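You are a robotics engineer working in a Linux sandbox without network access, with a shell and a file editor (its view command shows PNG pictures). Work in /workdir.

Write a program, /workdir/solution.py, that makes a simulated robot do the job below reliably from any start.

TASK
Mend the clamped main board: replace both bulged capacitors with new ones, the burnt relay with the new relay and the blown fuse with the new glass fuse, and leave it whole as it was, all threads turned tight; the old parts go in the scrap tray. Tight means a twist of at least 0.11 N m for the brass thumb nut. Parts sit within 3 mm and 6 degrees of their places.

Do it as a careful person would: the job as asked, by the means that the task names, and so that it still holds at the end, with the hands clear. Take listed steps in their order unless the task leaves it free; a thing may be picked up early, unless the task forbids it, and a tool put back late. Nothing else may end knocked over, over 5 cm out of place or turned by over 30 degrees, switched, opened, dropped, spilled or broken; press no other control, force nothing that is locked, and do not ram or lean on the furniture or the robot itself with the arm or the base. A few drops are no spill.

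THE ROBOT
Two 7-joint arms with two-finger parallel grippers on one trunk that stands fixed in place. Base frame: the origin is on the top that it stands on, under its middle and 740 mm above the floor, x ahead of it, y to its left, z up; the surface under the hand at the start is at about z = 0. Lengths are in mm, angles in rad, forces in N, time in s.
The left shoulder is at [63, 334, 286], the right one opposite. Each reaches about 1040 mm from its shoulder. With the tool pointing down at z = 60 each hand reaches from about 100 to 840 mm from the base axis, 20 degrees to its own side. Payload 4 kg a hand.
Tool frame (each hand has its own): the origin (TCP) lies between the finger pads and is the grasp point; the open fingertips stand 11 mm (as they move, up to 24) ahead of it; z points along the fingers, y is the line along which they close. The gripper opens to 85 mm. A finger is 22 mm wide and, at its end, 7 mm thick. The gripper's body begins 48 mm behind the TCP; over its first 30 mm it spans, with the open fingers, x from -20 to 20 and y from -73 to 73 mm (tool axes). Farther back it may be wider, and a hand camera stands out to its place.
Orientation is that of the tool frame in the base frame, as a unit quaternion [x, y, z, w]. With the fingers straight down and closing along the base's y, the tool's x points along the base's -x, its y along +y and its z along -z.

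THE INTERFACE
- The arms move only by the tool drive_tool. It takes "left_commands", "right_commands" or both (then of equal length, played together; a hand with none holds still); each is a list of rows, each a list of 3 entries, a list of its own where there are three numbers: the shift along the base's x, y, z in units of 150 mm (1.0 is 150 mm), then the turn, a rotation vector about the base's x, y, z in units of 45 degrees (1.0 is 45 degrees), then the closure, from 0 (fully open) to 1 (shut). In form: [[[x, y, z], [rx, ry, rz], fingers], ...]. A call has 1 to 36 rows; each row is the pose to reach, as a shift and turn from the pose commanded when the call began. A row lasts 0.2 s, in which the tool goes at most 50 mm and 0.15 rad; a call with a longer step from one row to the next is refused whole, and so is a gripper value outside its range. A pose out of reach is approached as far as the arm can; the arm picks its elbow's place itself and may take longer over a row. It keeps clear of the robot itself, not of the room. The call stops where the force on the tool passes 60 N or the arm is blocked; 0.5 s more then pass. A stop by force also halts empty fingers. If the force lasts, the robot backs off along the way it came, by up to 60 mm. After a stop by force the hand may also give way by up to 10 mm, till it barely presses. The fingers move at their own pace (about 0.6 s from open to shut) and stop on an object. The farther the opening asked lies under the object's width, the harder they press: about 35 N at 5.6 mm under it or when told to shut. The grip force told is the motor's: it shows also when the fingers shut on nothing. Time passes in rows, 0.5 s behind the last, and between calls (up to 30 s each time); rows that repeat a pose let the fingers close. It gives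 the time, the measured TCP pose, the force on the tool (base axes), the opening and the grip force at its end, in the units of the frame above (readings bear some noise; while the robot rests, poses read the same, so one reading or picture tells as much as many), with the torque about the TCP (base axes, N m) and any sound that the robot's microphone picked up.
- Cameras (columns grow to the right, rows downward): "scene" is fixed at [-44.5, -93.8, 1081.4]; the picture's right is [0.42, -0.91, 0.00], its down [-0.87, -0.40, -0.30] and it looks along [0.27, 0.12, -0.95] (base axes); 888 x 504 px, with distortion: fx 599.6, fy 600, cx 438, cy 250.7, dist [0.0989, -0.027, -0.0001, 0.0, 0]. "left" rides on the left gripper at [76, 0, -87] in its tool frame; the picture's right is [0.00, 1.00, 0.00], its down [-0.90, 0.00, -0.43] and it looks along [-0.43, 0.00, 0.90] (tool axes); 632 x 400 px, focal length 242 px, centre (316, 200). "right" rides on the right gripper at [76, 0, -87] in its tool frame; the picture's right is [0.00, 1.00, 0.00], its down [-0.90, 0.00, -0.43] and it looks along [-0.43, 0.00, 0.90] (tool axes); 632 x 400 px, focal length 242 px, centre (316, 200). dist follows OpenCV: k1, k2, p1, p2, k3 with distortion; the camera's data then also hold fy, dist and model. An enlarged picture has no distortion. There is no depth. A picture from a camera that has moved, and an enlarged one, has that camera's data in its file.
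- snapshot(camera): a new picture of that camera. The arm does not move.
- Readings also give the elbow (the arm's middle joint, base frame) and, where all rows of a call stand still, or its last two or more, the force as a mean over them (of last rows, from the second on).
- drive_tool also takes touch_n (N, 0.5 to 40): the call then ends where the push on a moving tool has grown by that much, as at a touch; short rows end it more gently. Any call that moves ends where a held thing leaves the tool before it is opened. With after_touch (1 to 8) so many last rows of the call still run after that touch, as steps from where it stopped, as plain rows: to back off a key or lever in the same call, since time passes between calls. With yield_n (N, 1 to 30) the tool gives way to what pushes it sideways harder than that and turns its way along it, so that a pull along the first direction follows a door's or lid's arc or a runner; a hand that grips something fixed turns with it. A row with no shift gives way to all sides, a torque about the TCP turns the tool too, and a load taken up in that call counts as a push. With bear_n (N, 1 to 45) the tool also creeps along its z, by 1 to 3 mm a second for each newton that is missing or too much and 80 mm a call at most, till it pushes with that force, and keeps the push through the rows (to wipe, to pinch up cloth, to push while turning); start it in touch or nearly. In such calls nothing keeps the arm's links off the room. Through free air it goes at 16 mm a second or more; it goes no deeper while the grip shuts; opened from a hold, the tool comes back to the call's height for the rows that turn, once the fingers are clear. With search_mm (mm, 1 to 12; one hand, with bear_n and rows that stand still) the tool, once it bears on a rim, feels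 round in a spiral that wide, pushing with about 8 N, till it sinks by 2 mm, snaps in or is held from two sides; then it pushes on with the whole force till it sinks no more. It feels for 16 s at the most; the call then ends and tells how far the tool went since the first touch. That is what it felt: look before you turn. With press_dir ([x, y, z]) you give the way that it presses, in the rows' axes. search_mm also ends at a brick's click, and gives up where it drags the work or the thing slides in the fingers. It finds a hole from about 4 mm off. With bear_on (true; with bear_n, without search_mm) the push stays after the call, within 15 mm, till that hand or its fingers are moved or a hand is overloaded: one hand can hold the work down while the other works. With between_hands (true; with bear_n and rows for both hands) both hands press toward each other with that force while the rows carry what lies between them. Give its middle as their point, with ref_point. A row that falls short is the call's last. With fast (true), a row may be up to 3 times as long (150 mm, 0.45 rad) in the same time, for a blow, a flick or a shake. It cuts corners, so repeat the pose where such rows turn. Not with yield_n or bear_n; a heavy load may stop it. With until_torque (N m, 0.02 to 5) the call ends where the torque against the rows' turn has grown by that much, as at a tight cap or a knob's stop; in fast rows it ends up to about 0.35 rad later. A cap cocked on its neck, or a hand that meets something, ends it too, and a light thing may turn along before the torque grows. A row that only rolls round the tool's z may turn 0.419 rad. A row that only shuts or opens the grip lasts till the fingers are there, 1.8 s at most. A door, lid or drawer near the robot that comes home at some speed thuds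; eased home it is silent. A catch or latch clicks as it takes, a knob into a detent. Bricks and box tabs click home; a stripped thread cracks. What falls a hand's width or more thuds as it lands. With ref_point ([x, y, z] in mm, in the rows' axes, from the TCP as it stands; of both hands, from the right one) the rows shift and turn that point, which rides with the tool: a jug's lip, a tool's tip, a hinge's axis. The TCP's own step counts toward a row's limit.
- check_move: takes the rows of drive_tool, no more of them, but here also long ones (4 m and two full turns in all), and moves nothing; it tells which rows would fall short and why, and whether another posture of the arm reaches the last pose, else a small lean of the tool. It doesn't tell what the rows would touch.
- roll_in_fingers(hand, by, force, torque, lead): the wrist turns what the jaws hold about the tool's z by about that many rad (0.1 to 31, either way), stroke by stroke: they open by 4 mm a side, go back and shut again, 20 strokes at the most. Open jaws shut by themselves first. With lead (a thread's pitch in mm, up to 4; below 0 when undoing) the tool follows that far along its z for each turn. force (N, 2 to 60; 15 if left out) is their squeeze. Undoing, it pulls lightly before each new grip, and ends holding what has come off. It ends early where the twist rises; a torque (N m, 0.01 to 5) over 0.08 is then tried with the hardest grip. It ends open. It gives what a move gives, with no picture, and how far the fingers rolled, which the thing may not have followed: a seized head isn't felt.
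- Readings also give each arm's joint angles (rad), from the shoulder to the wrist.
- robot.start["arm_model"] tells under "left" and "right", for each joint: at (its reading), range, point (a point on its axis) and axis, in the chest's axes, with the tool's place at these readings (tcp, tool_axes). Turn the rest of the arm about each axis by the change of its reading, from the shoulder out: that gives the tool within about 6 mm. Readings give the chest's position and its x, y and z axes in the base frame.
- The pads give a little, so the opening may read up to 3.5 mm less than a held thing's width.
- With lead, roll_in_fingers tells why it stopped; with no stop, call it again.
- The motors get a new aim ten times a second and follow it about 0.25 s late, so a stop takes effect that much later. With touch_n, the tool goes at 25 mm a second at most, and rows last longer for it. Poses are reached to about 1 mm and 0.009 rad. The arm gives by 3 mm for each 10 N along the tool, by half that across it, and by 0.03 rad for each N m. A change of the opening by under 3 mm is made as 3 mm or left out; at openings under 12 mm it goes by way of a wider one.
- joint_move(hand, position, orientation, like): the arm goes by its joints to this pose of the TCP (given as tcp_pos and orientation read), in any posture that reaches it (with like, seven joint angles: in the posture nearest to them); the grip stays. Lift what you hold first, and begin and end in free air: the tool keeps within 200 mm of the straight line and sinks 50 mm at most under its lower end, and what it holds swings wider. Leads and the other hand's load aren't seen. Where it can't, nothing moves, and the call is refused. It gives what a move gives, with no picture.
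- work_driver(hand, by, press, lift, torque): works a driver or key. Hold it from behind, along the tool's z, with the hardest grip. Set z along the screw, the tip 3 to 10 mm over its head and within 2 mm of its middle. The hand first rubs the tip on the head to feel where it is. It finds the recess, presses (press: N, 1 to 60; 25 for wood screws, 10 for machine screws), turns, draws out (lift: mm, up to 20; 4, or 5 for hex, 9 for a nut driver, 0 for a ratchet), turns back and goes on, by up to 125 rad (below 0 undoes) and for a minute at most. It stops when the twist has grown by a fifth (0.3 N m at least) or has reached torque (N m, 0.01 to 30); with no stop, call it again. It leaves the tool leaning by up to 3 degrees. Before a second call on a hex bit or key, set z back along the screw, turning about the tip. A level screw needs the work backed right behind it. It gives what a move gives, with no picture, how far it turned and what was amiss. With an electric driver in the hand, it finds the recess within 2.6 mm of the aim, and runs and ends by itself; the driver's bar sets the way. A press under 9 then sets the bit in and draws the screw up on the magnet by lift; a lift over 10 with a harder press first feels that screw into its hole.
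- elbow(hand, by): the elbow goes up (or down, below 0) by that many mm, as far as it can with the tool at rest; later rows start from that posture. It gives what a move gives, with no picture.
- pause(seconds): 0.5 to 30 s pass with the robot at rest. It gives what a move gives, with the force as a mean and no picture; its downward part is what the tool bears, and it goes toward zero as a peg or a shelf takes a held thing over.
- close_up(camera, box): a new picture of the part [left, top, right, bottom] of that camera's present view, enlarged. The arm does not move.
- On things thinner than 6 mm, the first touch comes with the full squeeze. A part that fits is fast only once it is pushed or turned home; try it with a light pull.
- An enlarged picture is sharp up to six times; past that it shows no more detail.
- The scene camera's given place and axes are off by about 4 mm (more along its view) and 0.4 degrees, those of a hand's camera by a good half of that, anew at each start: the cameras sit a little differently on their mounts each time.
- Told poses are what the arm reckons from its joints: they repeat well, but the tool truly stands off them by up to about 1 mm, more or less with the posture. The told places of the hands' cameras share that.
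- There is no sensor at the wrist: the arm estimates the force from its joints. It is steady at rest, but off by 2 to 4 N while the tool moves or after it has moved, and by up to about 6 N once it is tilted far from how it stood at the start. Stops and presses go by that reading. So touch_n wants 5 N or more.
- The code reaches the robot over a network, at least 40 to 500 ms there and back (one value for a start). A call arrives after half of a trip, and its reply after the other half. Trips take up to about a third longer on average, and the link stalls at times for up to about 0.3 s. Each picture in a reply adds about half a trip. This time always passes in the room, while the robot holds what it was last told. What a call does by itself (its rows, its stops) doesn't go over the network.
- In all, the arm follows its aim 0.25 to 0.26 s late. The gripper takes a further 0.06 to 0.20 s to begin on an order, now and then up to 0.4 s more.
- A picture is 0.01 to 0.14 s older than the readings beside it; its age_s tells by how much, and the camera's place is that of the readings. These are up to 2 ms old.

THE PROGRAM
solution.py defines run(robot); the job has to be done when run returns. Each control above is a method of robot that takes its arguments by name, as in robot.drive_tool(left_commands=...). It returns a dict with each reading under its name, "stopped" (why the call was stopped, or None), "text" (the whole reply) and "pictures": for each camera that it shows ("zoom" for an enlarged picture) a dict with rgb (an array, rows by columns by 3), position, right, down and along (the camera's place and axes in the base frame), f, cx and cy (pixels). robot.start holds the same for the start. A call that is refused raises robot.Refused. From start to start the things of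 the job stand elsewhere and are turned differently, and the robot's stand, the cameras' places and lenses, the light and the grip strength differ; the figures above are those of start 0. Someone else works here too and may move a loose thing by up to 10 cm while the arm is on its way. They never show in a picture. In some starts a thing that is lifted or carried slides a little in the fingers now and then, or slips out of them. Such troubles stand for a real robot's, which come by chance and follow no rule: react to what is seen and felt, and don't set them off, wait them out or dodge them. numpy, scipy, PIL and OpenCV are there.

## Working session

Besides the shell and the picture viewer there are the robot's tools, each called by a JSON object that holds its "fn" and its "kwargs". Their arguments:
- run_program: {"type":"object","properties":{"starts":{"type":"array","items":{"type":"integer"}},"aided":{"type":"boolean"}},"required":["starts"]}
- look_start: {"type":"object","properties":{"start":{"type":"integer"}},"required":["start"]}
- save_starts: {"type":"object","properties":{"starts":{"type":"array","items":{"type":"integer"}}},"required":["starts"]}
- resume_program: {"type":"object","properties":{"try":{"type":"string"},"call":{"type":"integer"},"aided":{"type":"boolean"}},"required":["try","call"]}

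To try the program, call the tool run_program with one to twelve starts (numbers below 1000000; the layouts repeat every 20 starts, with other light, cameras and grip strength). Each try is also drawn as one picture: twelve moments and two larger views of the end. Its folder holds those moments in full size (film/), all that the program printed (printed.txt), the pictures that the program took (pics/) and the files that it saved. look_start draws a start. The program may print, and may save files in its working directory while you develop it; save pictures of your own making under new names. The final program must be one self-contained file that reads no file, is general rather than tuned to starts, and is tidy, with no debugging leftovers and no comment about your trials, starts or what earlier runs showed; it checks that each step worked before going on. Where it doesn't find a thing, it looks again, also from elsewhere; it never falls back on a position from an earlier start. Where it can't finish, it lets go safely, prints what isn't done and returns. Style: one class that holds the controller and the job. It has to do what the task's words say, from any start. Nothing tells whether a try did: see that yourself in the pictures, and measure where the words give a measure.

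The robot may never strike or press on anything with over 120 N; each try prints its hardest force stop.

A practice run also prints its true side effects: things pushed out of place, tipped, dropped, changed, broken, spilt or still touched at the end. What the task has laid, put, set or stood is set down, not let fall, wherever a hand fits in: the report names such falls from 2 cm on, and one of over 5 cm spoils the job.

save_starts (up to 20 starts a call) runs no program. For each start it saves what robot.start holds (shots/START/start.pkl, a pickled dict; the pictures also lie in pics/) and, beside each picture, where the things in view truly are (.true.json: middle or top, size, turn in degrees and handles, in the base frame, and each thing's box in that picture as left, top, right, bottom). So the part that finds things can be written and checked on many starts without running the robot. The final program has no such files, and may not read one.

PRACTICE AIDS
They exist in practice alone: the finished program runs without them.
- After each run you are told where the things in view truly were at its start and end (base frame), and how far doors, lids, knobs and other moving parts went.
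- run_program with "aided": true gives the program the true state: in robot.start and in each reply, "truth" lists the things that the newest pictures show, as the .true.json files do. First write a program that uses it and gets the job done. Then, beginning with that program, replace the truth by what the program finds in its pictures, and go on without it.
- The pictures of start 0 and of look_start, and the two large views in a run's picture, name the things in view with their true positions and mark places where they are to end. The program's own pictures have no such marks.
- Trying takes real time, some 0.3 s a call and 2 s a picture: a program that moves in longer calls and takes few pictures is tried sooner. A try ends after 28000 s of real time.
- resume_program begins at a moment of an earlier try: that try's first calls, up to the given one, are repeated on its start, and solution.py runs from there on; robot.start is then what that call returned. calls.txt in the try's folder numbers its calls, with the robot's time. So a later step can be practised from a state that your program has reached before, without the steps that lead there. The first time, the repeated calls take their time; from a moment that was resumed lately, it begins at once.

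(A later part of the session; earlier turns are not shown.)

```bash
cd /workdir; cat src/p4_job.py; cat h1.py
```

```text
    # ---------------------------------------------------------------- getting to know the bench

    def furnish(self, cover):
        """Lays the fixtures and the board's own parts out round the seated cover's frame."""
        self.board = board = shift(*cover[:2, 3]) @ turn("z", heading_of(cover))
        for name, boxes in FIXTURES.items():
            self.solids[name] = [solid(board, *box[:4], -20, box[4]) for box in boxes]
        self.solids["lamp"] = [solid(board, *LAMP)]
        self.solids["studs"] = [solid(board @ shift(y=y), -5, 5, -5, 5, 0, STUD_TOP, 5) for y in STUDS]
        self.seats = {"cover": board @ shift(z=COVER_TOP - BODIES["cover"][3]),
                      "burnt relay": board @ shift(0, RELAY_SOCKET, BOARD_TOP),
                      "blown fuse": board @ shift(*FUSE_SEAT) @ turn("x", 90) @ shift(z=-BODIES["fuse"][3] / 2)}
        for nut, y in zip(NUTS, STUDS):
            self.seats[nut] = board @ shift(0, y, COVER_TOP)
        for side, y in zip(("left", "middle", "right"), CAPACITOR_SOCKETS):
            self.seats[side + " capacitor"] = board @ shift(0, y, BOARD_TOP)
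        self.things.update(self.seats)
        self.fitted.update(self.seats)

    def find_board(self):
        """Finds the board and the leaflet without going near them; returns the views that showed them."""
        views = [self.view_of(camera, picture) for camera, picture in self.robot.start["pictures"].items()]
        for _ in range(4):
            for guess in self.board_guesses(views)[:4]:
                guess = guess @ shift(z=COVER_TOP - BODIES["cover"][3])
                for camera in (RIGHT, "scene", LEFT):
                    cover = self.cover_in(self.enlarge(camera, corners_of("cover", guess, 15)), guess, 50)
                    if cover is not None:
                        self.furnish(guess if self.apart(cover, guess) > 25 else cover)
                        self.place_leaflet(views)
                        return views
            for hand in OTHER:
                self.glide(hand, shift(-60, 0, 25) @ self.aim[hand])
            views = [self.look(camera) for camera in (RIGHT, "scene", LEFT)]
        raise RuntimeError("the board is nowhere to be seen")

    def study_cover(self, hand):
        """Calibrates a hand's camera on the cover's dots; returns the cover's frame and some wide views."""
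        self.work_with(hand)
        cover, sightings, views = self.seats["cover"], [], []
        for heading in (0, 90, -90, 180, 45, -45):
            headings = heading + heading_of(cover) + np.array([0, 20, -20])
            if len(sightings) < 3 and self.view_from(hand, carry(cover, (0, 0, 48)), 200, headings, (14, 24, 4)):
                view = self.enlarge(hand, corners_of("cover", cover), 1.05)
                dots = self.read_dots(view, cover)
                if dots and len(dots[0]) > 110:
                    sightings.append((view, dots))
                    cover = self.calibrate(hand, sightings, cover)
                    views.append(self.look(hand))
        if len(sightings) < 2:
            raise RuntimeError(f"the {hand} camera gets no good sight of the cover")
        return cover, views

    def find_spare_fuse(self):
        """The new fuse is clipped on that end of the foam which shows less of the foam's colour."""
        self.search("foam")
        ends = [self.things["foam"] @ turn("z", heading) @ shift(*SPARE_FUSE) for heading in (0, 180)]
        views = [self.look(RIGHT), self.look("scene")]
        pink = [np.max([sample(self.coloured(view["tones"], "foam"),
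                               self.project(view, carry(end, lattice([-2, 0, 2], np.arange(-15, 16)))))
                        for view in views], axis=0).mean() for end in ends]
        end = ends[np.argmin(pink)]
        self.things["new fuse"] = end @ turn("x", 90) @ shift(z=-BODIES["fuse"][3] / 2)
        self.fitted.add("new fuse")
        self.solids["spare clips"] = [solid(end, -7, 7, y, y + 8, -11, 4) for y in (-18, 10)]

    def set_up(self):
        views, boards = self.find_board(), {}
        for hand in (LEFT, RIGHT):
            cover, seen = self.study_cover(hand)
            views += seen
            self.furnish(cover)
            boards[hand] = self.board
        self.bias = {hand: board @ inverse(self.board) for hand, board in boards.items()}
        self.place_leaflet(views)
        self.search("tray")
        self.find_spare_fuse()
        for name in REPLACEMENTS.values():
            if name not in self.things:
                self.search(name)

    # ---------------------------------------------------------------- the nuts

    def over_stud(self, name, tool, sense):
        """Brings the right hand over a nut's grip, in a posture that allows long strokes; returns grip and stroke."""
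        skip = [name, "studs", "cover"]
        for stroke in (5.2, 4.2, 3.0, 1.8):
            options = []
            for heading in range(0, 360, 40):
                first = tool @ turn("z", heading)
                turns = [first @ turn("z", -sense * np.degrees(stroke) * share) for share in (0.25, 0.5, 0.75, 1)]
                options.append((0.0, [shift(z=30) @ first, first, *turns]))
            if any(self.postures(RIGHT, options, 30, skip)):
                return self.approach(RIGHT, options, 30, skip)[1], stroke
        raise RuntimeError(f"the right hand has no room to turn the {name}")

    def spin(self, angle, follow=True, **options):
        """Turns the right hand anticlockwise, seen from above, and lets it follow the thread."""
        rise = THREAD_PITCH * angle / (2 * np.pi) * follow
        self.play(RIGHT, rise * UP, angle * UP, int(np.ceil(abs(angle) / 0.23)), **options)

    def comes_away(self):
        """Pulls lightly at what the right hand holds, and goes back if that stays fast."""
        aim, height = self.aim[RIGHT], self.height(RIGHT)
        self.drive(RIGHT, shift(z=height + 4.5 - aim[2, 3]) @ aim, pace=3, dwell=1)
        if self.height(RIGHT) - height > 3:
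            return True
        self.drive(RIGHT, shift(z=height - aim[2, 3]) @ aim)
        return False

    def get_round_nut(self, name, sense):
        """Brings the open right fingers round a nut on its stud; returns the stroke that they can make."""
        self.work_with(RIGHT)
        self.set_fingers(RIGHT, 30)
        tool, stroke = self.over_stud(name, self.top_grips(name, self.things[name])[0][1], sense)
        self.drive(RIGHT, tool, pace=5, touch_n=12)
        return stroke

    def regrip_nut(self, name, stroke):
        self.let_go(RIGHT)
        self.set_fingers(RIGHT, 28)
        self.spin(-stroke, follow=False)
        self.close_on(RIGHT, name, self.things[name])

    def unscrew(self, name):
        stroke = self.get_round_nut(name, 1)
        self.close_on(RIGHT, name, self.things[name])
        for turned in np.arange(stroke, 75, stroke):
            self.spin(stroke)
            if turned > THREAD_LENGTH and self.comes_away():
                self.fitted.remove(name)
                return self.move_by(RIGHT, z=8)
            self.regrip_nut(name, stroke)
        raise RuntimeError(f"the {name} does not come off")

    def hold_upright(self, name):
        """Gets a loose nut into the right hand, top up; one that lies otherwise is stood up on the bench first."""
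        for _ in range(5):
            hand = self.get_hold_of(name, [RIGHT])
            if self.held[hand][1][2, 2] < -0.98:
                return
            self.put(hand, self.layings(hand, self.clear_spots(hand)[:25],
                                        lambda frame: np.degrees(np.arccos(np.clip(frame[2, 2], -1, 1))) / 5))
            self.astray.add(name)
        raise RuntimeError(f"the {name} will not stand upright")

    def take_nut_off(self, name):
        if name in self.fitted:
            self.unscrew(name)
        self.hold_upright(name)
        self.put_aside(RIGHT, self.seats[name])

    def start_thread(self, name):
        """Sets the held nut on its stud and turns it till the thread holds it; returns the stroke."""
        on_top = shift(z=STUD_TOP - COVER_TOP) @ self.seats[name]
        for offset in OFFSETS[:7]:
            tool, stroke = self.over_stud(name, self.top_grips(name, on_top)[0][1], -1)
            self.measure_hold(RIGHT)
            nut = tool @ self.held[RIGHT][1]
            tool = shift(*on_top[:3, 3] + offset) @ pose(axes=squared(name, nut, UP)[:3, :3]) @ inverse(nut) @ tool
            self.glide(RIGHT, shift(z=2) @ tool)
            self.move_by(RIGHT, z=-5.5, pace=1, dwell=1)
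            self.spin(-stroke, pivot=self.tool(RIGHT)[:3, :3] @ self.held[RIGHT][1][:3, 3])
            if not self.comes_away():
                return stroke
            self.move_by(RIGHT, z=15)
        raise RuntimeError(f"the {name} does not take the thread")

    def put_nut_on(self, name):
        if name not in self.fitted:
            self.hold_upright(name)
            self.wound[name] = self.start_thread(name)
            self.fitted.add(name)
            self.let_go(RIGHT)
            self.set_fingers(RIGHT, 28)
            self.move_by(RIGHT, z=30)
        rest_of_thread = max(0, 1.5 * THREAD_LENGTH - self.wound[name]) * THREAD_PITCH / (2 * np.pi)
        self.things[name] = shift(z=rest_of_thread) @ self.seats[name]
        self.get_round_nut(name, -1)
        for _ in range(4):
            reply = self.call("roll_in_fingers", hand=RIGHT, by=31, force=30, torque=TIGHT, lead=THREAD_PITCH)
            self.wound[name] += reply.get("fingers rolled", 0)
            if reply["stopped"]:
                break
        self.aim[RIGHT], self.closure[RIGHT] = self.tool(RIGHT), 1 - 30 / 85
        self.glide(RIGHT, shift(z=HOVER) @ self.aim[RIGHT])
        if "torque asked for" not in (reply["stopped"] or "") or self.wound[name] < THREAD_LENGTH:
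            raise RuntimeError(f"the {name} is not tight on the cover")
        self.things[name] = self.seats[name]

    # ---------------------------------------------------------------- the cover

    def slide_way(self, grip):
        """Options for the right hand to slide the held cover in over the studs from either end."""
        seated = self.seats["cover"] @ inverse(grip)
        over = shift(z=COVER_LIFT) @ seated
        return [(cost, [shift(*side * COVER_SLIDE * self.board[:3, 1]) @ over, over, seated])
                for cost, side in ((0.0, -1), (3.0, 1))]

    def lift_cover(self):
        """Takes the cover and raises it: just over the studs if it sits on them, else well clear of the board."""
        seated = "cover" in self.fitted
        self.get_hold_of("cover", [RIGHT])
        if not seated and lowest("cover", self.tool(RIGHT) @ self.held[RIGHT][1]) > 25:
            self.glide(RIGHT, shift(z=HOVER) @ self.aim[RIGHT])
        self.measure_hold(RIGHT)
        return seated

    def slide_cover(self, tool):
        self.drive(RIGHT, tool, pace=8, touch_n=12)
        if self.now["stopped"]:
            raise RuntimeError("the cover catches on something")

    def take_cover_off(self):
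        if self.lift_cover():
            outside, over, _ = self.slide_way(self.held[RIGHT][1])[0][1]
            self.glide(RIGHT, over)
            self.slide_cover(outside)
        self.put_aside(RIGHT, self.seats["cover"])

    def put_cover_on(self):
        hand = RIGHT
        self.lift_cover()
        grip = self.held[hand][1]
        outside, over, _ = self.approach(hand, self.slide_way(grip), self.opening(hand) + 12, ["board", "studs"])
        self.measure_hold(hand)
        slid = grip @ inverse(self.held[hand][1])
        self.glide(hand, outside @ slid)
        self.slide_cover(over @ slid)
        for offset in OFFSETS:
            self.measure_hold(hand)
            tool = shift(*offset) @ self.seats["cover"] @ inverse(self.held[hand][1])
            self.glide(hand, shift(z=9) @ tool)
            self.move_by(hand, z=-10.5, pace=1.5, dwell=1, touch_n=12)
            if self.height(hand) < tool[2, 3] + 1.5:
                self.fitted.add("cover")
                return self.release(hand, self.opening(hand) + 14, self.seats["cover"])
            self.glide(hand, shift(z=COVER_LIFT) @ tool)
        raise RuntimeError("the cover does not go over the studs")

    # ---------------------------------------------------------------- the parts

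    def press_home(self, hand, tool, wiggle):
        """Pushes the held part down to where the tool has this pose; tells whether it snapped in.

        While the push is still light, the hand wiggles along the line on which it closes, so that pins find their holes.
        """
        widths = np.interp(np.arange(30), (0, 15, 24, 27), (wiggle, wiggle, wiggle / 2, 0))
        sway = np.outer(widths * np.sin(np.arange(1, 31) * np.pi / 5), unit(tool[:3, 1] * (1, 1, 0)))
        self.glide(hand, shift(z=8) @ tool)
        self.move_by(hand, z=-4, pace=1)
        self.play(hand, -3.5 * UP, np.zeros(3), 28, 2, sway=sway)
        snapped = self.heard("snap")
        for push in (5.5, 7.0, 8.5):
            if push > 6 and self.height(hand) > tool[2, 3] + 3.3 or push > 8 and snapped:
                break
            self.move_by(hand, z=self.height(hand) - push - self.aim[hand][2, 3], pace=0.7, dwell=2)
            snapped |= self.heard("snap")
        self.move_by(hand, z=self.height(hand) - self.aim[hand][2, 3])
        return snapped

    def plug_in(self, name, socket):
        """Plugs a new capacitor or relay into an empty socket."""
        hand, kind = self.fetch(name, self.seats[socket]), kind_of(name)
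        seat, opening = self.bias[hand] @ self.seats[socket], self.grip_width[hand] + 10
        self.work_with(hand)
        for aside in (0, 0, 0.8, -0.8, 0, 1.5, -1.5):
            options = self.from_above([(0.0, seat @ inverse(self.held[hand][1]))])
            planned = self.approach(hand, options, opening, ["board"])[1]
            self.measure_hold(hand)
            tool = self.find_holes(hand, kind, seat) @ shift(y=aside) @ inverse(self.held[hand][1])
            if self.apart(tool, planned) > 20:
                raise RuntimeError(f"the {name} sits otherwise in the fingers than it did")
            self.glide(hand, shift(z=HOVER) @ tool)
            if self.press_home(hand, tool, 2.2):
                self.fitted.add(name)
                return self.release(hand, opening, self.seats[socket])
            self.glide(hand, shift(z=HOVER) @ tool)
        raise RuntimeError(f"the {name} does not go into its socket")

    def clip_in(self, name, socket):
        """Presses the new fuse into the empty clips."""
        hand = self.get_hold_of(name, (LEFT, RIGHT))
        seat = self.bias[hand] @ self.seats[socket]
        middle = shift(z=BODIES["fuse"][3] / 2)
        for offset in OFFSETS:
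            grip = self.held[hand][1] @ middle
            tools = [(abs(roll - 90) / 7, seat @ middle @ turn("y", flip) @ turn("z", roll) @ inverse(grip))
                     for flip in (0, 180) for roll in range(0, 360, 5)]
            tools = [(np.degrees(np.arcsin(abs(tool[2, 1]))) / 7, tool) for _, tool in tools if tool[2, 2] < -0.5]
            planned = self.approach(hand, self.from_above(tools), 15, ["clips"])[1]
            self.measure_hold(hand)
            tool = shift(*offset) @ planned @ grip @ inverse(self.held[hand][1] @ middle)
            self.glide(hand, shift(z=HOVER) @ tool)
            if self.press_home(hand, tool, 0):
                self.fitted.add(name)
                return self.release(hand, 15, self.seats[socket])
            self.glide(hand, shift(z=HOVER) @ tool)
        raise RuntimeError(f"the {name} does not go into its clips")

    def fit(self, name, socket):
        """Puts a new part in an old one's place. A capacitor that then shows the wrong side is pulled and turned."""
        kind = kind_of(name)
        if name not in self.things or self.apart(self.things[name], self.seats[socket]) > 0:
            (self.clip_in if kind == "fuse" else self.plug_in)(name, socket)
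        if kind == "capacitor" and not self.shows_stripe(name):
            self.things[name] = self.seats[socket] @ turn("z", 180)
            self.get_hold_of(name)
            raise RuntimeError(f"the {name} was in the wrong way round")

    # ---------------------------------------------------------------- the job

    def back_off(self):
        """After a trouble: frees the fingers of what is fast, and draws the hands up."""
        for hand in OTHER:
            self.aim[hand] = self.tool(hand)
            if self.held[hand] and self.held[hand][0] in self.fitted:
                self.let_go(hand)
            if not self.held[hand] and self.closure[hand] == 1:
                self.set_fingers(hand, self.grip_width[hand] + 10)
            if self.height(hand) < 130:
                self.move_by(hand, z=HOVER, pace=10)

    def set_down(self, hand):
        """Lays what a hand holds on the open bench or, if there is no way there, on what is under it."""
        if self.held[hand]:
            name = self.held[hand][0]
            try:
                if name in (*NUTS, "cover"):
                    self.put_aside(hand, self.seats[name])
                else:
                    self.lay_on(hand, self.clear_spots(hand))
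            except NoWay:
                self.move_by(hand, z=-self.height(hand), pace=10, touch_n=8)
                self.release(hand, self.grip_width[hand] + 12)

    def attempt(self, step, *arguments):
        """Does a step of the job and tells whether it could. After a trouble it goes on from how things then are."""
        for tried in range(6):
            try:
                if tried:
                    self.back_off()
                step(*arguments)
                return True
            except (RuntimeError, ValueError, self.robot.Refused) as error:
                print(f"Trouble: {error}.")
        return False

    def steps(self):
        """The job's steps in their order: what each does, its method and that method's arguments."""
        yield "find the board, the tray and the new parts", self.set_up
        for nut in NUTS:
            yield f"take the {nut} off", self.take_nut_off, nut
        yield "take the cover off", self.take_cover_off
        yield "find the bulged capacitors", self.find_bulged
        for old, new in REPLACEMENTS.items():
            yield f"put the {old} in the scrap tray", self.scrap, old
            yield f"fit the {new}", self.fit, new, old
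        yield "put the cover on", self.put_cover_on
        for nut in NUTS:
            yield f"screw the {nut} tight", self.put_nut_on, nut

    def mend(self):
        to_do = list(self.steps())
        try:
            while to_do and self.attempt(*to_do[0][1:]):
                to_do.pop(0)
        finally:
            for hand, step in product(OTHER, (self.set_down, self.rest)):
                self.attempt(step, hand)
            print(f"Not done: {'; '.join(step[0] for step in to_do)}." if to_do else "The board is mended.")


def run(robot):
    Mender(robot).mend()
from st import *
V=lambda s: np.array(s.split(),float)
def cases(run):
    out=[]
    for R in sorted(glob.glob('runs/%s_*'%run)):
        if not os.path.exists(R+'/log.txt'): continue
        m=state(R[5:]); cur=None; pics=[]
        for l in open(R+'/log.txt'):
            if a:=re.search(r'pic (\S+)',l): pics.append(a[1])
            if a:=re.search(r'\[(\d+) .* d (\w) \d+ press_home/(plug_in|push_in) \[(.*?)\] F \[(.*?)\]',l):
                if cur is None:
                    cur=[]; out.append(dict(R=R,m=m,hold=[p for p in pics if 'measure_hold' in p][-1],holes=pics[-1],z=cur))
                cur.append((V(a[4]),'snap' in l))
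            else: cur=None
    for c in out:
        c['v']=load(c['R']+'/'+c['hold'],c['m']); w=load(c['R']+'/'+c['holes'],c['m']); h=c['hand']=c['v']['camera']
        c['name'],g=w['held'][h]; c['old']=c['v']['tool'][h]@g; c['prior']=c['v']['tool'][h]@c['v']['held'][h][1]; c['tool']=c['v']['tool'][h]
        c['ok']=any(s for _,s in c['z']); c['end']=c['z'][-1][0]
    return out
def by_disc(self,view,frame,dbg=None):
    rgb=blur(view['rgb'].astype(np.float32),0.8); eye=view['pose'][:3,3]
    top=shift(z=40.3)
    def change(frames,a,b,image): return sample(image,self.project(view,carry(frames,a)))-sample(image,self.project(view,carry(frames,b)))
    def ring(r,z,arcs): return np.c_[r*np.cos(arcs),r*np.sin(arcs),z+0*arcs]
    def best(frames,scores): return frames[np.argmax(scores)]
    def root(x): return x/np.sqrt(np.abs(x)+10)
    whole=np.arange(48)*np.pi/24
    for span in (1,0.5,0.15,0.05):
        g=max(0.1,0.3*span)
        x,y,_=carry(inverse(frame),eye); near=np.arctan2(y,x)+np.linspace(-1.15,1.15,25)
        ray=unit(carry(frame,(0,0,40))-eye); side=unit(np.cross(ray,frame[:3,2])); axes=np.array([side,np.cross(ray,side),ray])
        steps=np.array(list(product(np.linspace(-1.5,1.5,11),np.linspace(-3,3,21),np.linspace(-8,8,9))))*span*(1,1,1 if span>.2 else 2)
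        frames=twist(np.c_[steps@axes,0*steps])@frame
        s=root(change(frames,ring(9-g,40.3,whole),ring(9+g,40.3,whole),rgb[...,0].copy())).mean(axis=1)
        frame=best(frames,s); s1=s.max()
        turns=np.array(list(product(np.linspace(-10,10,41),np.linspace(-2,2,9))))*span*np.pi/180@np.array([side,np.cross(frame[:3,2],side)])
        pivot=shift(*carry(frame,(0,0,40.3))); frames=pivot@twist(np.c_[0*turns,turns])@inverse(pivot)@frame
        s=root(norm(change(frames,ring(FR-g,FZ+g,near),ring(FR+g,FZ-g,near),rgb))).mean(axis=1)
        frame=best(frames,s); s2=s.max()
    frames=frame@twist(np.outer(np.radians(np.arange(-25,25.1,.5)),np.eye(6)[5]))
    arm=lambda y: np.vstack([carry(turn('z',a),lattice(np.arange(2,6.6,.5),[y],40.3)[:,0]) for a in range(0,360,90)])
    s=root(np.minimum(change(frames,arm(.6),arm(0),rgb[...,0].copy()),change(frames,arm(-.6),arm(0),rgb[...,0].copy()))).mean(axis=1)
    if dbg is not None: dbg+= [s1,s2,s.max()]
    return best(frames,s)
FR,FZ=10.7,0.3
if __name__=='__main__':
    C=[c for c in cases('018') if 'cap' in c['name']]; ims=[]
    for k,c in enumerate(C):
        d=[]; F=by_disc(c['m'],c['v'],c['old'],d); T=inverse(c['tool']); g=T@F; o=T@c['old']
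        true=c['end'][2]-35.5-(0 if c['ok'] else 5)
        lev=lambda g: (g[:3,3]@-g[:3,2])
        print(c['R'][-3:],c['hand'][0],'ok' if c['ok'] else '--','old %.1f new %.1f'%(lev(o)-true,lev(g)-true),'d',(g[:3,3]-o[:3,3]).round(1),'rot',np.degrees(difference(o,g)[1]).round(1),'tilt %.1f'%np.degrees(g[0,2]),np.round(d,1))
        ims.append(text(wire(c['m'],c['v'],c['name'],F,gain=1.3)[30:380,190:440].copy(),f"{c['R'][-3:]} {k}"))
    pickle.dump(ims,open('v/ims.pkl','wb'))
```

```bash
cd /workdir; cat st.py vw.py dev.py build.py ed.py pr.py; ls runs | tail -40
```

```text
from vw import *
import time,re
def state(run,call=None,cls=Mender):
    R=glob.glob('runs/*'+run+'*')[-1]; fs={int(f.split('_')[-1][:-4]):f for f in glob.glob(R+'/state_*.pkl')}
    d=pickle.load(open(fs[call or max(fs)],'rb')); m=cls.__new__(cls); m.__dict__.update(d)
    class Rb: start=d['start']; Refused=KeyError
    m.robot=Rb; return m
def blame(m,balls,skip=(),others=None):
    names=[n for n in (*m.solids,*m.things) if n not in skip]; o={}
    for n in names:
        g=m.gaps(balls,[k for k in (*m.solids,*m.things) if k!=n])
        if g.min()<6: o[n]=(round(float(g.min()),1),int(np.unravel_index(g.argmin(),g.shape)[-1]))
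    if others is not None: o['other']=round(float(m.gaps(balls,[*m.solids,*m.things],others).min()),1)
    return o
def why(m,hand,options,width,skip=(),others=None):
    shape=m.hand_shape(width); others=m.body(OTHER[hand]) if others is None else others
    for c,poses in options:
        tr=m.fill_in(np.array([poses])); span=norm(carry(tr,[(0,0,-309)])[:,:,0]-m.arms[hand]['points'][1])
        low,high=m.arms[hand]['range'].T; J,e=m.converge(hand,m.random.uniform(low,high,(200,7)),np.repeat(tr[:,0],200,0),50,inset=.08); J=J[e>.08]
        s=f'{hand} x{poses[-1][:3,0].round(1)} span {span.min():.0f}-{span.max():.0f} hand {blame(m,m.placed(shape,tr[0]),skip,others)} ik {len(J)}'
        if len(J):
            P,e=m.follow(hand,J,np.repeat(tr,len(J),0)); g=m.arm_gaps(hand,P.reshape(-1,7),shape,others)[0].reshape(len(J),-1).min(1); ok=(e>.08)&(g>0); b=np.argmax(np.where(e>.08,g,-99))
            s+=f' ok {ok.sum()} gap {g[b]:.0f} ease {e[b]:.2f}'
            if not ok.any(): s+=str(blame(m,m.arm_shape(m.forward(hand,P[b])[1])[:,5:],(),others))
        print(s)
import pickle,cv2,numpy as np,glob,json,os
from job import *
np.set_printoptions(precision=2,suppress=True,linewidth=200)
def mender(folder):
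    class R: start=pickle.load(open('shots/0/start.pkl','rb'))
    m=Mender(R)
    for c in m.cast:
        m.cast[c]=m.colour_cast({'rgb':cv2.imread(f'{folder}/pics/000_{c}.png')[...,::-1]}) if os.path.exists(f'{folder}/pics/000_{c}.png') else m.cast[c]*0
    return m
def load(n,m=None):
    n=n[:-4] if n.endswith(('.png','.pkl')) else n
    m=m or mender(os.path.dirname(n))
    d=pickle.load(open(n+'.pkl','rb')); d['rgb']=cv2.imread(n+'.png')[...,::-1].copy(); d['name']=n; d['tones']=m.tones_of(d['rgb'])-m.cast[d['camera']]; return d
def plane(v,F,u0,u1,w0,w1,res,step=10,gain=1):
    U,W=np.meshgrid(np.arange(u0,u1,res),np.arange(w0,w1,res)); uv=Mender.project(v,carry(F,np.stack([U,W,0*U],-1))).astype(np.float32)
    im=cv2.remap(v['rgb'],uv[...,0],uv[...,1],1); im=np.clip(im.astype(float)*gain,0,255).astype(np.uint8); o=im.copy()
    for k in range(-(-u0//step)*step,u1,step): c=int((k-u0)/res); cv2.line(o,(c,0),(c,9999),(0,255,255),1); cv2.putText(im,str(k),(c,10),0,.33,(255,255,0))
    for k in range(-(-w0//step)*step,w1,step): c=int((k-w0)/res); cv2.line(o,(0,c),(9999,c),(0,255,255),1); cv2.putText(im,str(k),(0,c),0,.33,(255,255,0))
    return cv2.addWeighted(im,.8,o,.2,0)
def grid(ims,cols,out='v/a.png',scale=1):
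    h=max(i.shape[0] for i in ims); w=max(i.shape[1] for i in ims); o=np.zeros((-(-len(ims)//cols)*h,cols*w,3),np.uint8)
    for k,i in enumerate(ims): o[k//cols*h:k//cols*h+i.shape[0],k%cols*w:k%cols*w+i.shape[1]]=i
    if scale!=1: o=cv2.resize(o,None,fx=scale,fy=scale,interpolation=cv2.INTER_AREA)
    cv2.imwrite(out,o[...,::-1])
def dots(im,px,col=(0,255,0),r=1):
    for u in np.reshape(px,(-1,2)): cv2.circle(im,(int(u[0]*16),int(u[1]*16)),r*16,col,-1,cv2.LINE_AA,4)
    return im
def overlay(m,v,kind,F,crop=None,gain=1):
    im=np.clip(v['rgb']*float(gain),0,255).astype(np.uint8).copy(); P,n,s=m.edges_of(v,kind,F); u=m.project(v,carry(F,P)); dots(im,u)
    dots(im,m.project(v,carry(F,[(0,0,-6)])),(255,0,0),3); dots(im,m.project(v,carry(F,[(-BODIES[kind][0],0,BODIES[kind][3])])),(255,0,255),3)
    if crop:
        c=(u.min(0)+u.max(0))/2; r=max(np.ptp(u,axis=0).max()*.62,10); M=np.array([[crop/2/r,0,crop/2-c[0]*crop/2/r],[0,crop/2/r,crop/2-c[1]*crop/2/r]])
        im=cv2.warpAffine(im,M,(crop,crop),flags=cv2.INTER_LINEAR)
    return im
def calibrated(f):
    m=mender(f)
    for h in OTHER:
        V=[load(x,m) for x in sorted(glob.glob(f+f'/v*cal_{h}.png'))]
        if V: G=V[0]['board']@shift(z=COVER_TOP-47.5); m.found=m.calibrate(h,[(v,m.read_dots(v,G)) for v in V],G)
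    return m
def loadc(x,m): v=load(x,m); v['pose']=v['told']@m.mount_error.get(v['camera'],np.eye(4)); return v
def text(im,s): cv2.putText(im,s,(3,12),0,.42,(255,255,0)); return im
def compare(m,v,kind,F,size=150,mid=None):
    eye,rays,col,cnt=m.patch(v,kind,middle_of(kind,F) if mid is None else mid); r=m.render(kind,F,eye,rays)
    return cv2.resize((np.dstack([r,col,col*0+(1-cnt)*.5])*255).astype(np.uint8),(size,size))
def wire(m,v,name,F,col=(0,255,0),im=None,gain=1.6,r=1):
    im=np.clip(v['rgb']*float(gain),0,255).astype(np.uint8).copy() if im is None else im
    ch={**v,'bits':WIREFRAMES[kind_of(name)][1],'kind':kind_of(name),'tinted':True}; w,b,c,s=m.bits_in_sight(ch,F[None])
    return dots(im,m.project(v,carry(F,ch['bits'][b,:3])),col,r)

import contextlib, io, json, pickle, time, base64, zlib, traceback, sys
class Dev(Mender):
    halted=False; tag='x'; done=(); calls=0; npic=0
    def __init__(s,robot,state=None):
        s.t0=time.time(); s.logf=open('log.txt','w'); s.results=[]
        if state is None: super().__init__(robot)
        else:
            s.__dict__.update(state); s.done=list(s.results); s.results=[]
            class R:
                start=state['start']; Refused=robot.Refused
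                def __getattr__(_,k): return getattr(robot,k)
            for p in R.start['pictures'].values(): p['rgb']=np.zeros(p['rgb'],np.uint8)
            s.robot=R()
    def log(s,*a):
        with np.printoptions(precision=2,suppress=True,linewidth=250):
            print(f"[{s.calls} t={s.now['t']:.0f} r={time.time()-s.t0:.0f}]",*a,file=s.logf,flush=True)
    def where(s,n=3):
        f=sys._getframe(2); o=[]
        while f:
            c=f.f_code.co_name
            if c not in('call','play','drive','move_by','glide','swing','travel','look','enlarge','keep','attempt','mend','run','<genexpr>','<listcomp>','wrap') and 'solution' in f.f_code.co_filename+'solution' and hasattr(Mender,c): o.append(c)
            f=f.f_back
        return o[:n]
    def call(s,control,**k):
        try: r=super().call(control,**k)
        except s.robot.Refused as e: s.log('REFUSED',control,e); raise
        s.calls+=1
        ex=[l for l in r['text'].split('\n') if l and not l.startswith(('t:','left','right','chest','truth'))]
        if control not in('snapshot','close_up'):
            h=k.get('hand') or ('left' if 'left_commands' in k else 'right')
            n=len(k.get(h+'_commands',[]))
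            s.log('  ',control[:1],h[0],n,'/'.join(s.where(2)),np.array(r[h+'_tcp_pos']),'F',np.array(r[h+'_wrist_force']),'Tz',r[h+'_wrist_torque'][2],'op',r[h+'_opening'],('STOP '+r['stopped'][:150]) if r['stopped'] else '',*[e[:300] for e in ex if not e.startswith('stopped')])
        return r
    def keep(s,view):
        if view is None: return None
        s.npic+=1; n=f"v{s.npic:03d}_{(s.where(1)+['x'])[0]}_{s.tag}".replace(' ','_')
        cv2.imwrite(n+'.png',view['rgb'][...,::-1])
        d={k:v for k,v in view.items() if k in('camera','told','dist','pose','focal','centre')}
        d.update(tool={h:s.tool(h) for h in OTHER},opening={h:s.opening(h) for h in OTHER},joints={h:s.joints(h) for h in OTHER},held=dict(s.held),things=dict(s.things),board=s.board,truth=s.now.get('truth'),seats=s.seats,bias=s.bias)
        pickle.dump(d,open(n+'.pkl','wb')); s.log('pic',n); return view
    def look(s,c): return s.keep(super().look(c))
    def enlarge(s,*a,**k): return s.keep(super().enlarge(*a,**k))
    def save(s):
        d={k:v for k,v in s.__dict__.items() if k not in('robot','logf','t0','done')}
        d['now']={k:v for k,v in s.now.items() if k!='pictures'}
        d['start']={**s.robot.start,'pictures':{c:{**p,'rgb':p['rgb'].shape} for c,p in s.robot.start['pictures'].items()}}
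        pickle.dump(d,open(f'state_{s.calls}.pkl','wb'))
    def attempt(s,step,*a):
        if len(s.results)<len(s.done): s.results.append(s.done[len(s.results)]); return s.results[-1]
        if s.halted: return False
        s.save(); s.tag=str(a[0]) if a else step.__name__; s.log('STEP',step.__name__,*a)
        if step.__name__ in STOP: s.halted=True; return False
        def wrap(*a):
            try: return step(*a)
            except Exception as e: s.log('TROUBLE',repr(e),'/'.join(f.name for f in traceback.extract_tb(e.__traceback__)[1:])); raise
        with contextlib.redirect_stdout(io.StringIO()) as o: r=super().attempt(wrap,*a)
        tr=o.getvalue().splitlines()
        if tr: print(step.__name__,s.tag[:12],len(tr),'|'.join(dict.fromkeys(x[9:60] for x in tr))[:150])
        s.results.append(r); return r
    def back_off(s): super().back_off(); s.save()
    def search(s,n):
        super().search(n); F=s.things[n]; s.log('FOUND',n,middle_of(n,F),'z',F[:3,2],'x',F[:3,0])
    def best_pose(s,v,k,m): r=super().best_pose(v,k,m); s.log('best',k,len(v),m,round(r[1],2)); return r
    def locate(s,v,n,*a,**k): r=super().locate(v,n,*a,**k); s.share=round(float(r[1]),2); return r
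    share=0
    def delta(s,n,a,b): return middle_of(n,b)-middle_of(n,a),np.degrees(difference(a,b)[1])
    def measure_hold(s,h):
        n,g=s.held[h]; super().measure_hold(h); G=s.held[h][1]; s.log('hold',n,'mid',middle_of(n,G),'d',*s.delta(n,g,G),s.share)
    def glance(s,h,n):
        a=s.things[n]
        try: super().glance(h,n)
        finally: s.log('glance',n,*s.delta(n,a,s.things[n]),s.share)
    def sight_in_hand(s,l,f,n): r=super().sight_in_hand(l,f,n); s.log('sight',n,*s.delta(n,f,r),s.share); return r
    def shows_stripe(s,n): r=super().shows_stripe(n); s.log('stripe',r,s.share); return r
    def tray_spots(s,h): r=super().tray_spots(h); s.log('tray',s.things['tray'][:3,3],s.share); return r
    def find_holes(s,h,k,seat): r=super().find_holes(h,k,seat); s.log('holes',r[:3,3],r[:3,3]-seat[:3,3]); return r
STOP=(); STATE=None
def run(robot):
    s=Dev(robot,STATE and pickle.loads(zlib.decompress(base64.b64decode(STATE))))
    try:
        with contextlib.redirect_stdout(io.StringIO()) as o: s.mend()
    except Exception: traceback.print_exc(limit=-3); s.save()
    print('\n'.join(l[:190 if l[:3]!='Not' else 60] for l in o.getvalue().splitlines()))
    print('calls',s.calls,'t',s.now['t'],'real',round(time.time()-s.t0))
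"""build.py [dev.py] [state.pkl] [stop=step] [other dev files]"""
import sys,glob,base64,zlib
t=''.join(open(f).read() for f in sorted(glob.glob('src/p*.py')))
open('job.py','w').write(t)
for f in sys.argv[1:]:
    if f.endswith('.pkl'): t+='\nSTATE=%r\n'%base64.b64encode(zlib.compress(open(f,'rb').read())).decode()
    elif f.startswith('stop='): t+='\nSTOP=%r\n'%f[5:].split(',')
    else: t+='\n'+open(f).read()
open('solution.py','w').write(t)
import sys
def sub(f,a,b,n=1):
    f='src/'+f; t=open(f).read()
    assert t.count(a)>=1,(f,a[:60],'missing')
    assert n==0 or t.count(a)==n,(f,a[:60],t.count(a))
    open(f,'w').write(t.replace(a,b))
import re
def method(f,name,new):
    """replace (or delete if new=='') a method of the class"""
    f='src/'+f; t=open(f).read()
    m=re.search(r'\n(    @staticmethod\n)?    def '+name+r'\(.*?(?=\n\n    (@staticmethod|def |# ---)|\n*\Z)',t,re.S)
    assert m,(f,name)
    open(f,'w').write(t[:m.start()]+('\n'+new.strip('\n') if new else '')+t[m.end()+(0 if new else 1):])
def after(f,name,new):
    f='src/'+f; t=open(f).read()
    m=re.search(r'\n(    @staticmethod\n)?    def '+name+r'\(.*?(?=\n\n    (@staticmethod|def |# ---)|\n*\Z)',t,re.S)
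    assert m,(f,name)
    open(f,'w').write(t[:m.end()]+'\n\n'+new.strip('\n')+t[m.end():])
"""pr.py run... : table of presses"""
import sys,re,glob,numpy as np
np.set_printoptions(precision=1,suppress=True)
V=lambda s: np.array(s.split(),float)
for R in sys.argv[1:]:
  for f in sorted(glob.glob('runs/*'+R+'*/log.txt')):
    rows=[]; cur=None; hold=holes=None
    for l in open(f):
        if a:=re.search(r'hold (.*) mid \[(.*?)\]',l): hold=(a[1],V(a[2]))
        if a:=re.search(r'holes \[(.*?)\] \[(.*?)\]',l): holes=V(a[1]); off=V(a[2])
        if a:=re.search(r'\[(\d+) .* d (\w) \d+ press_home/plug_in \[(.*?)\] F \[(.*?)\]',l):
            if cur is None: cur=[]; rows.append((a[1],a[2],hold,holes,off,cur))
            cur.append((V(a[3]),V(a[4]),'snap' in l))
        else: cur=None
    print('==',f[5:17])
    for c,h,hold,holes,off,cur in rows:
        if len(cur)<4: continue
        ok=any(s for *_,s in cur)
        print(c,h,hold[0][:6],'mid',hold[1],'off',off[:2],'at',(cur[1][0]-holes)[:2],'z',*[f"{p[2]:.1f}{'*'*s}" for p,F,s in cur[2:-1]],'Fz',cur[-2][1][2],*(('end',(cur[-1][0]-holes)[:2]) if ok else ()))
011_start109
011_start113
011_start116
012_start2
013_start200
013_start202
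013_start209
014_start201
014_start205
014_start208
014_start217
015_start220
015_start221
015_start222
015_start226
016_start300
016_start301
016_start302
016_start303
016_start304
016_start305
016_start306
016_start307
016_start308
016_start309
016_start310
016_start311
017_start321
018_start408
018_start409
018_start410
018_start411
018_start412
018_start413
018_start414
018_start415
018_start416
018_start417
018_start418
018_start419
```

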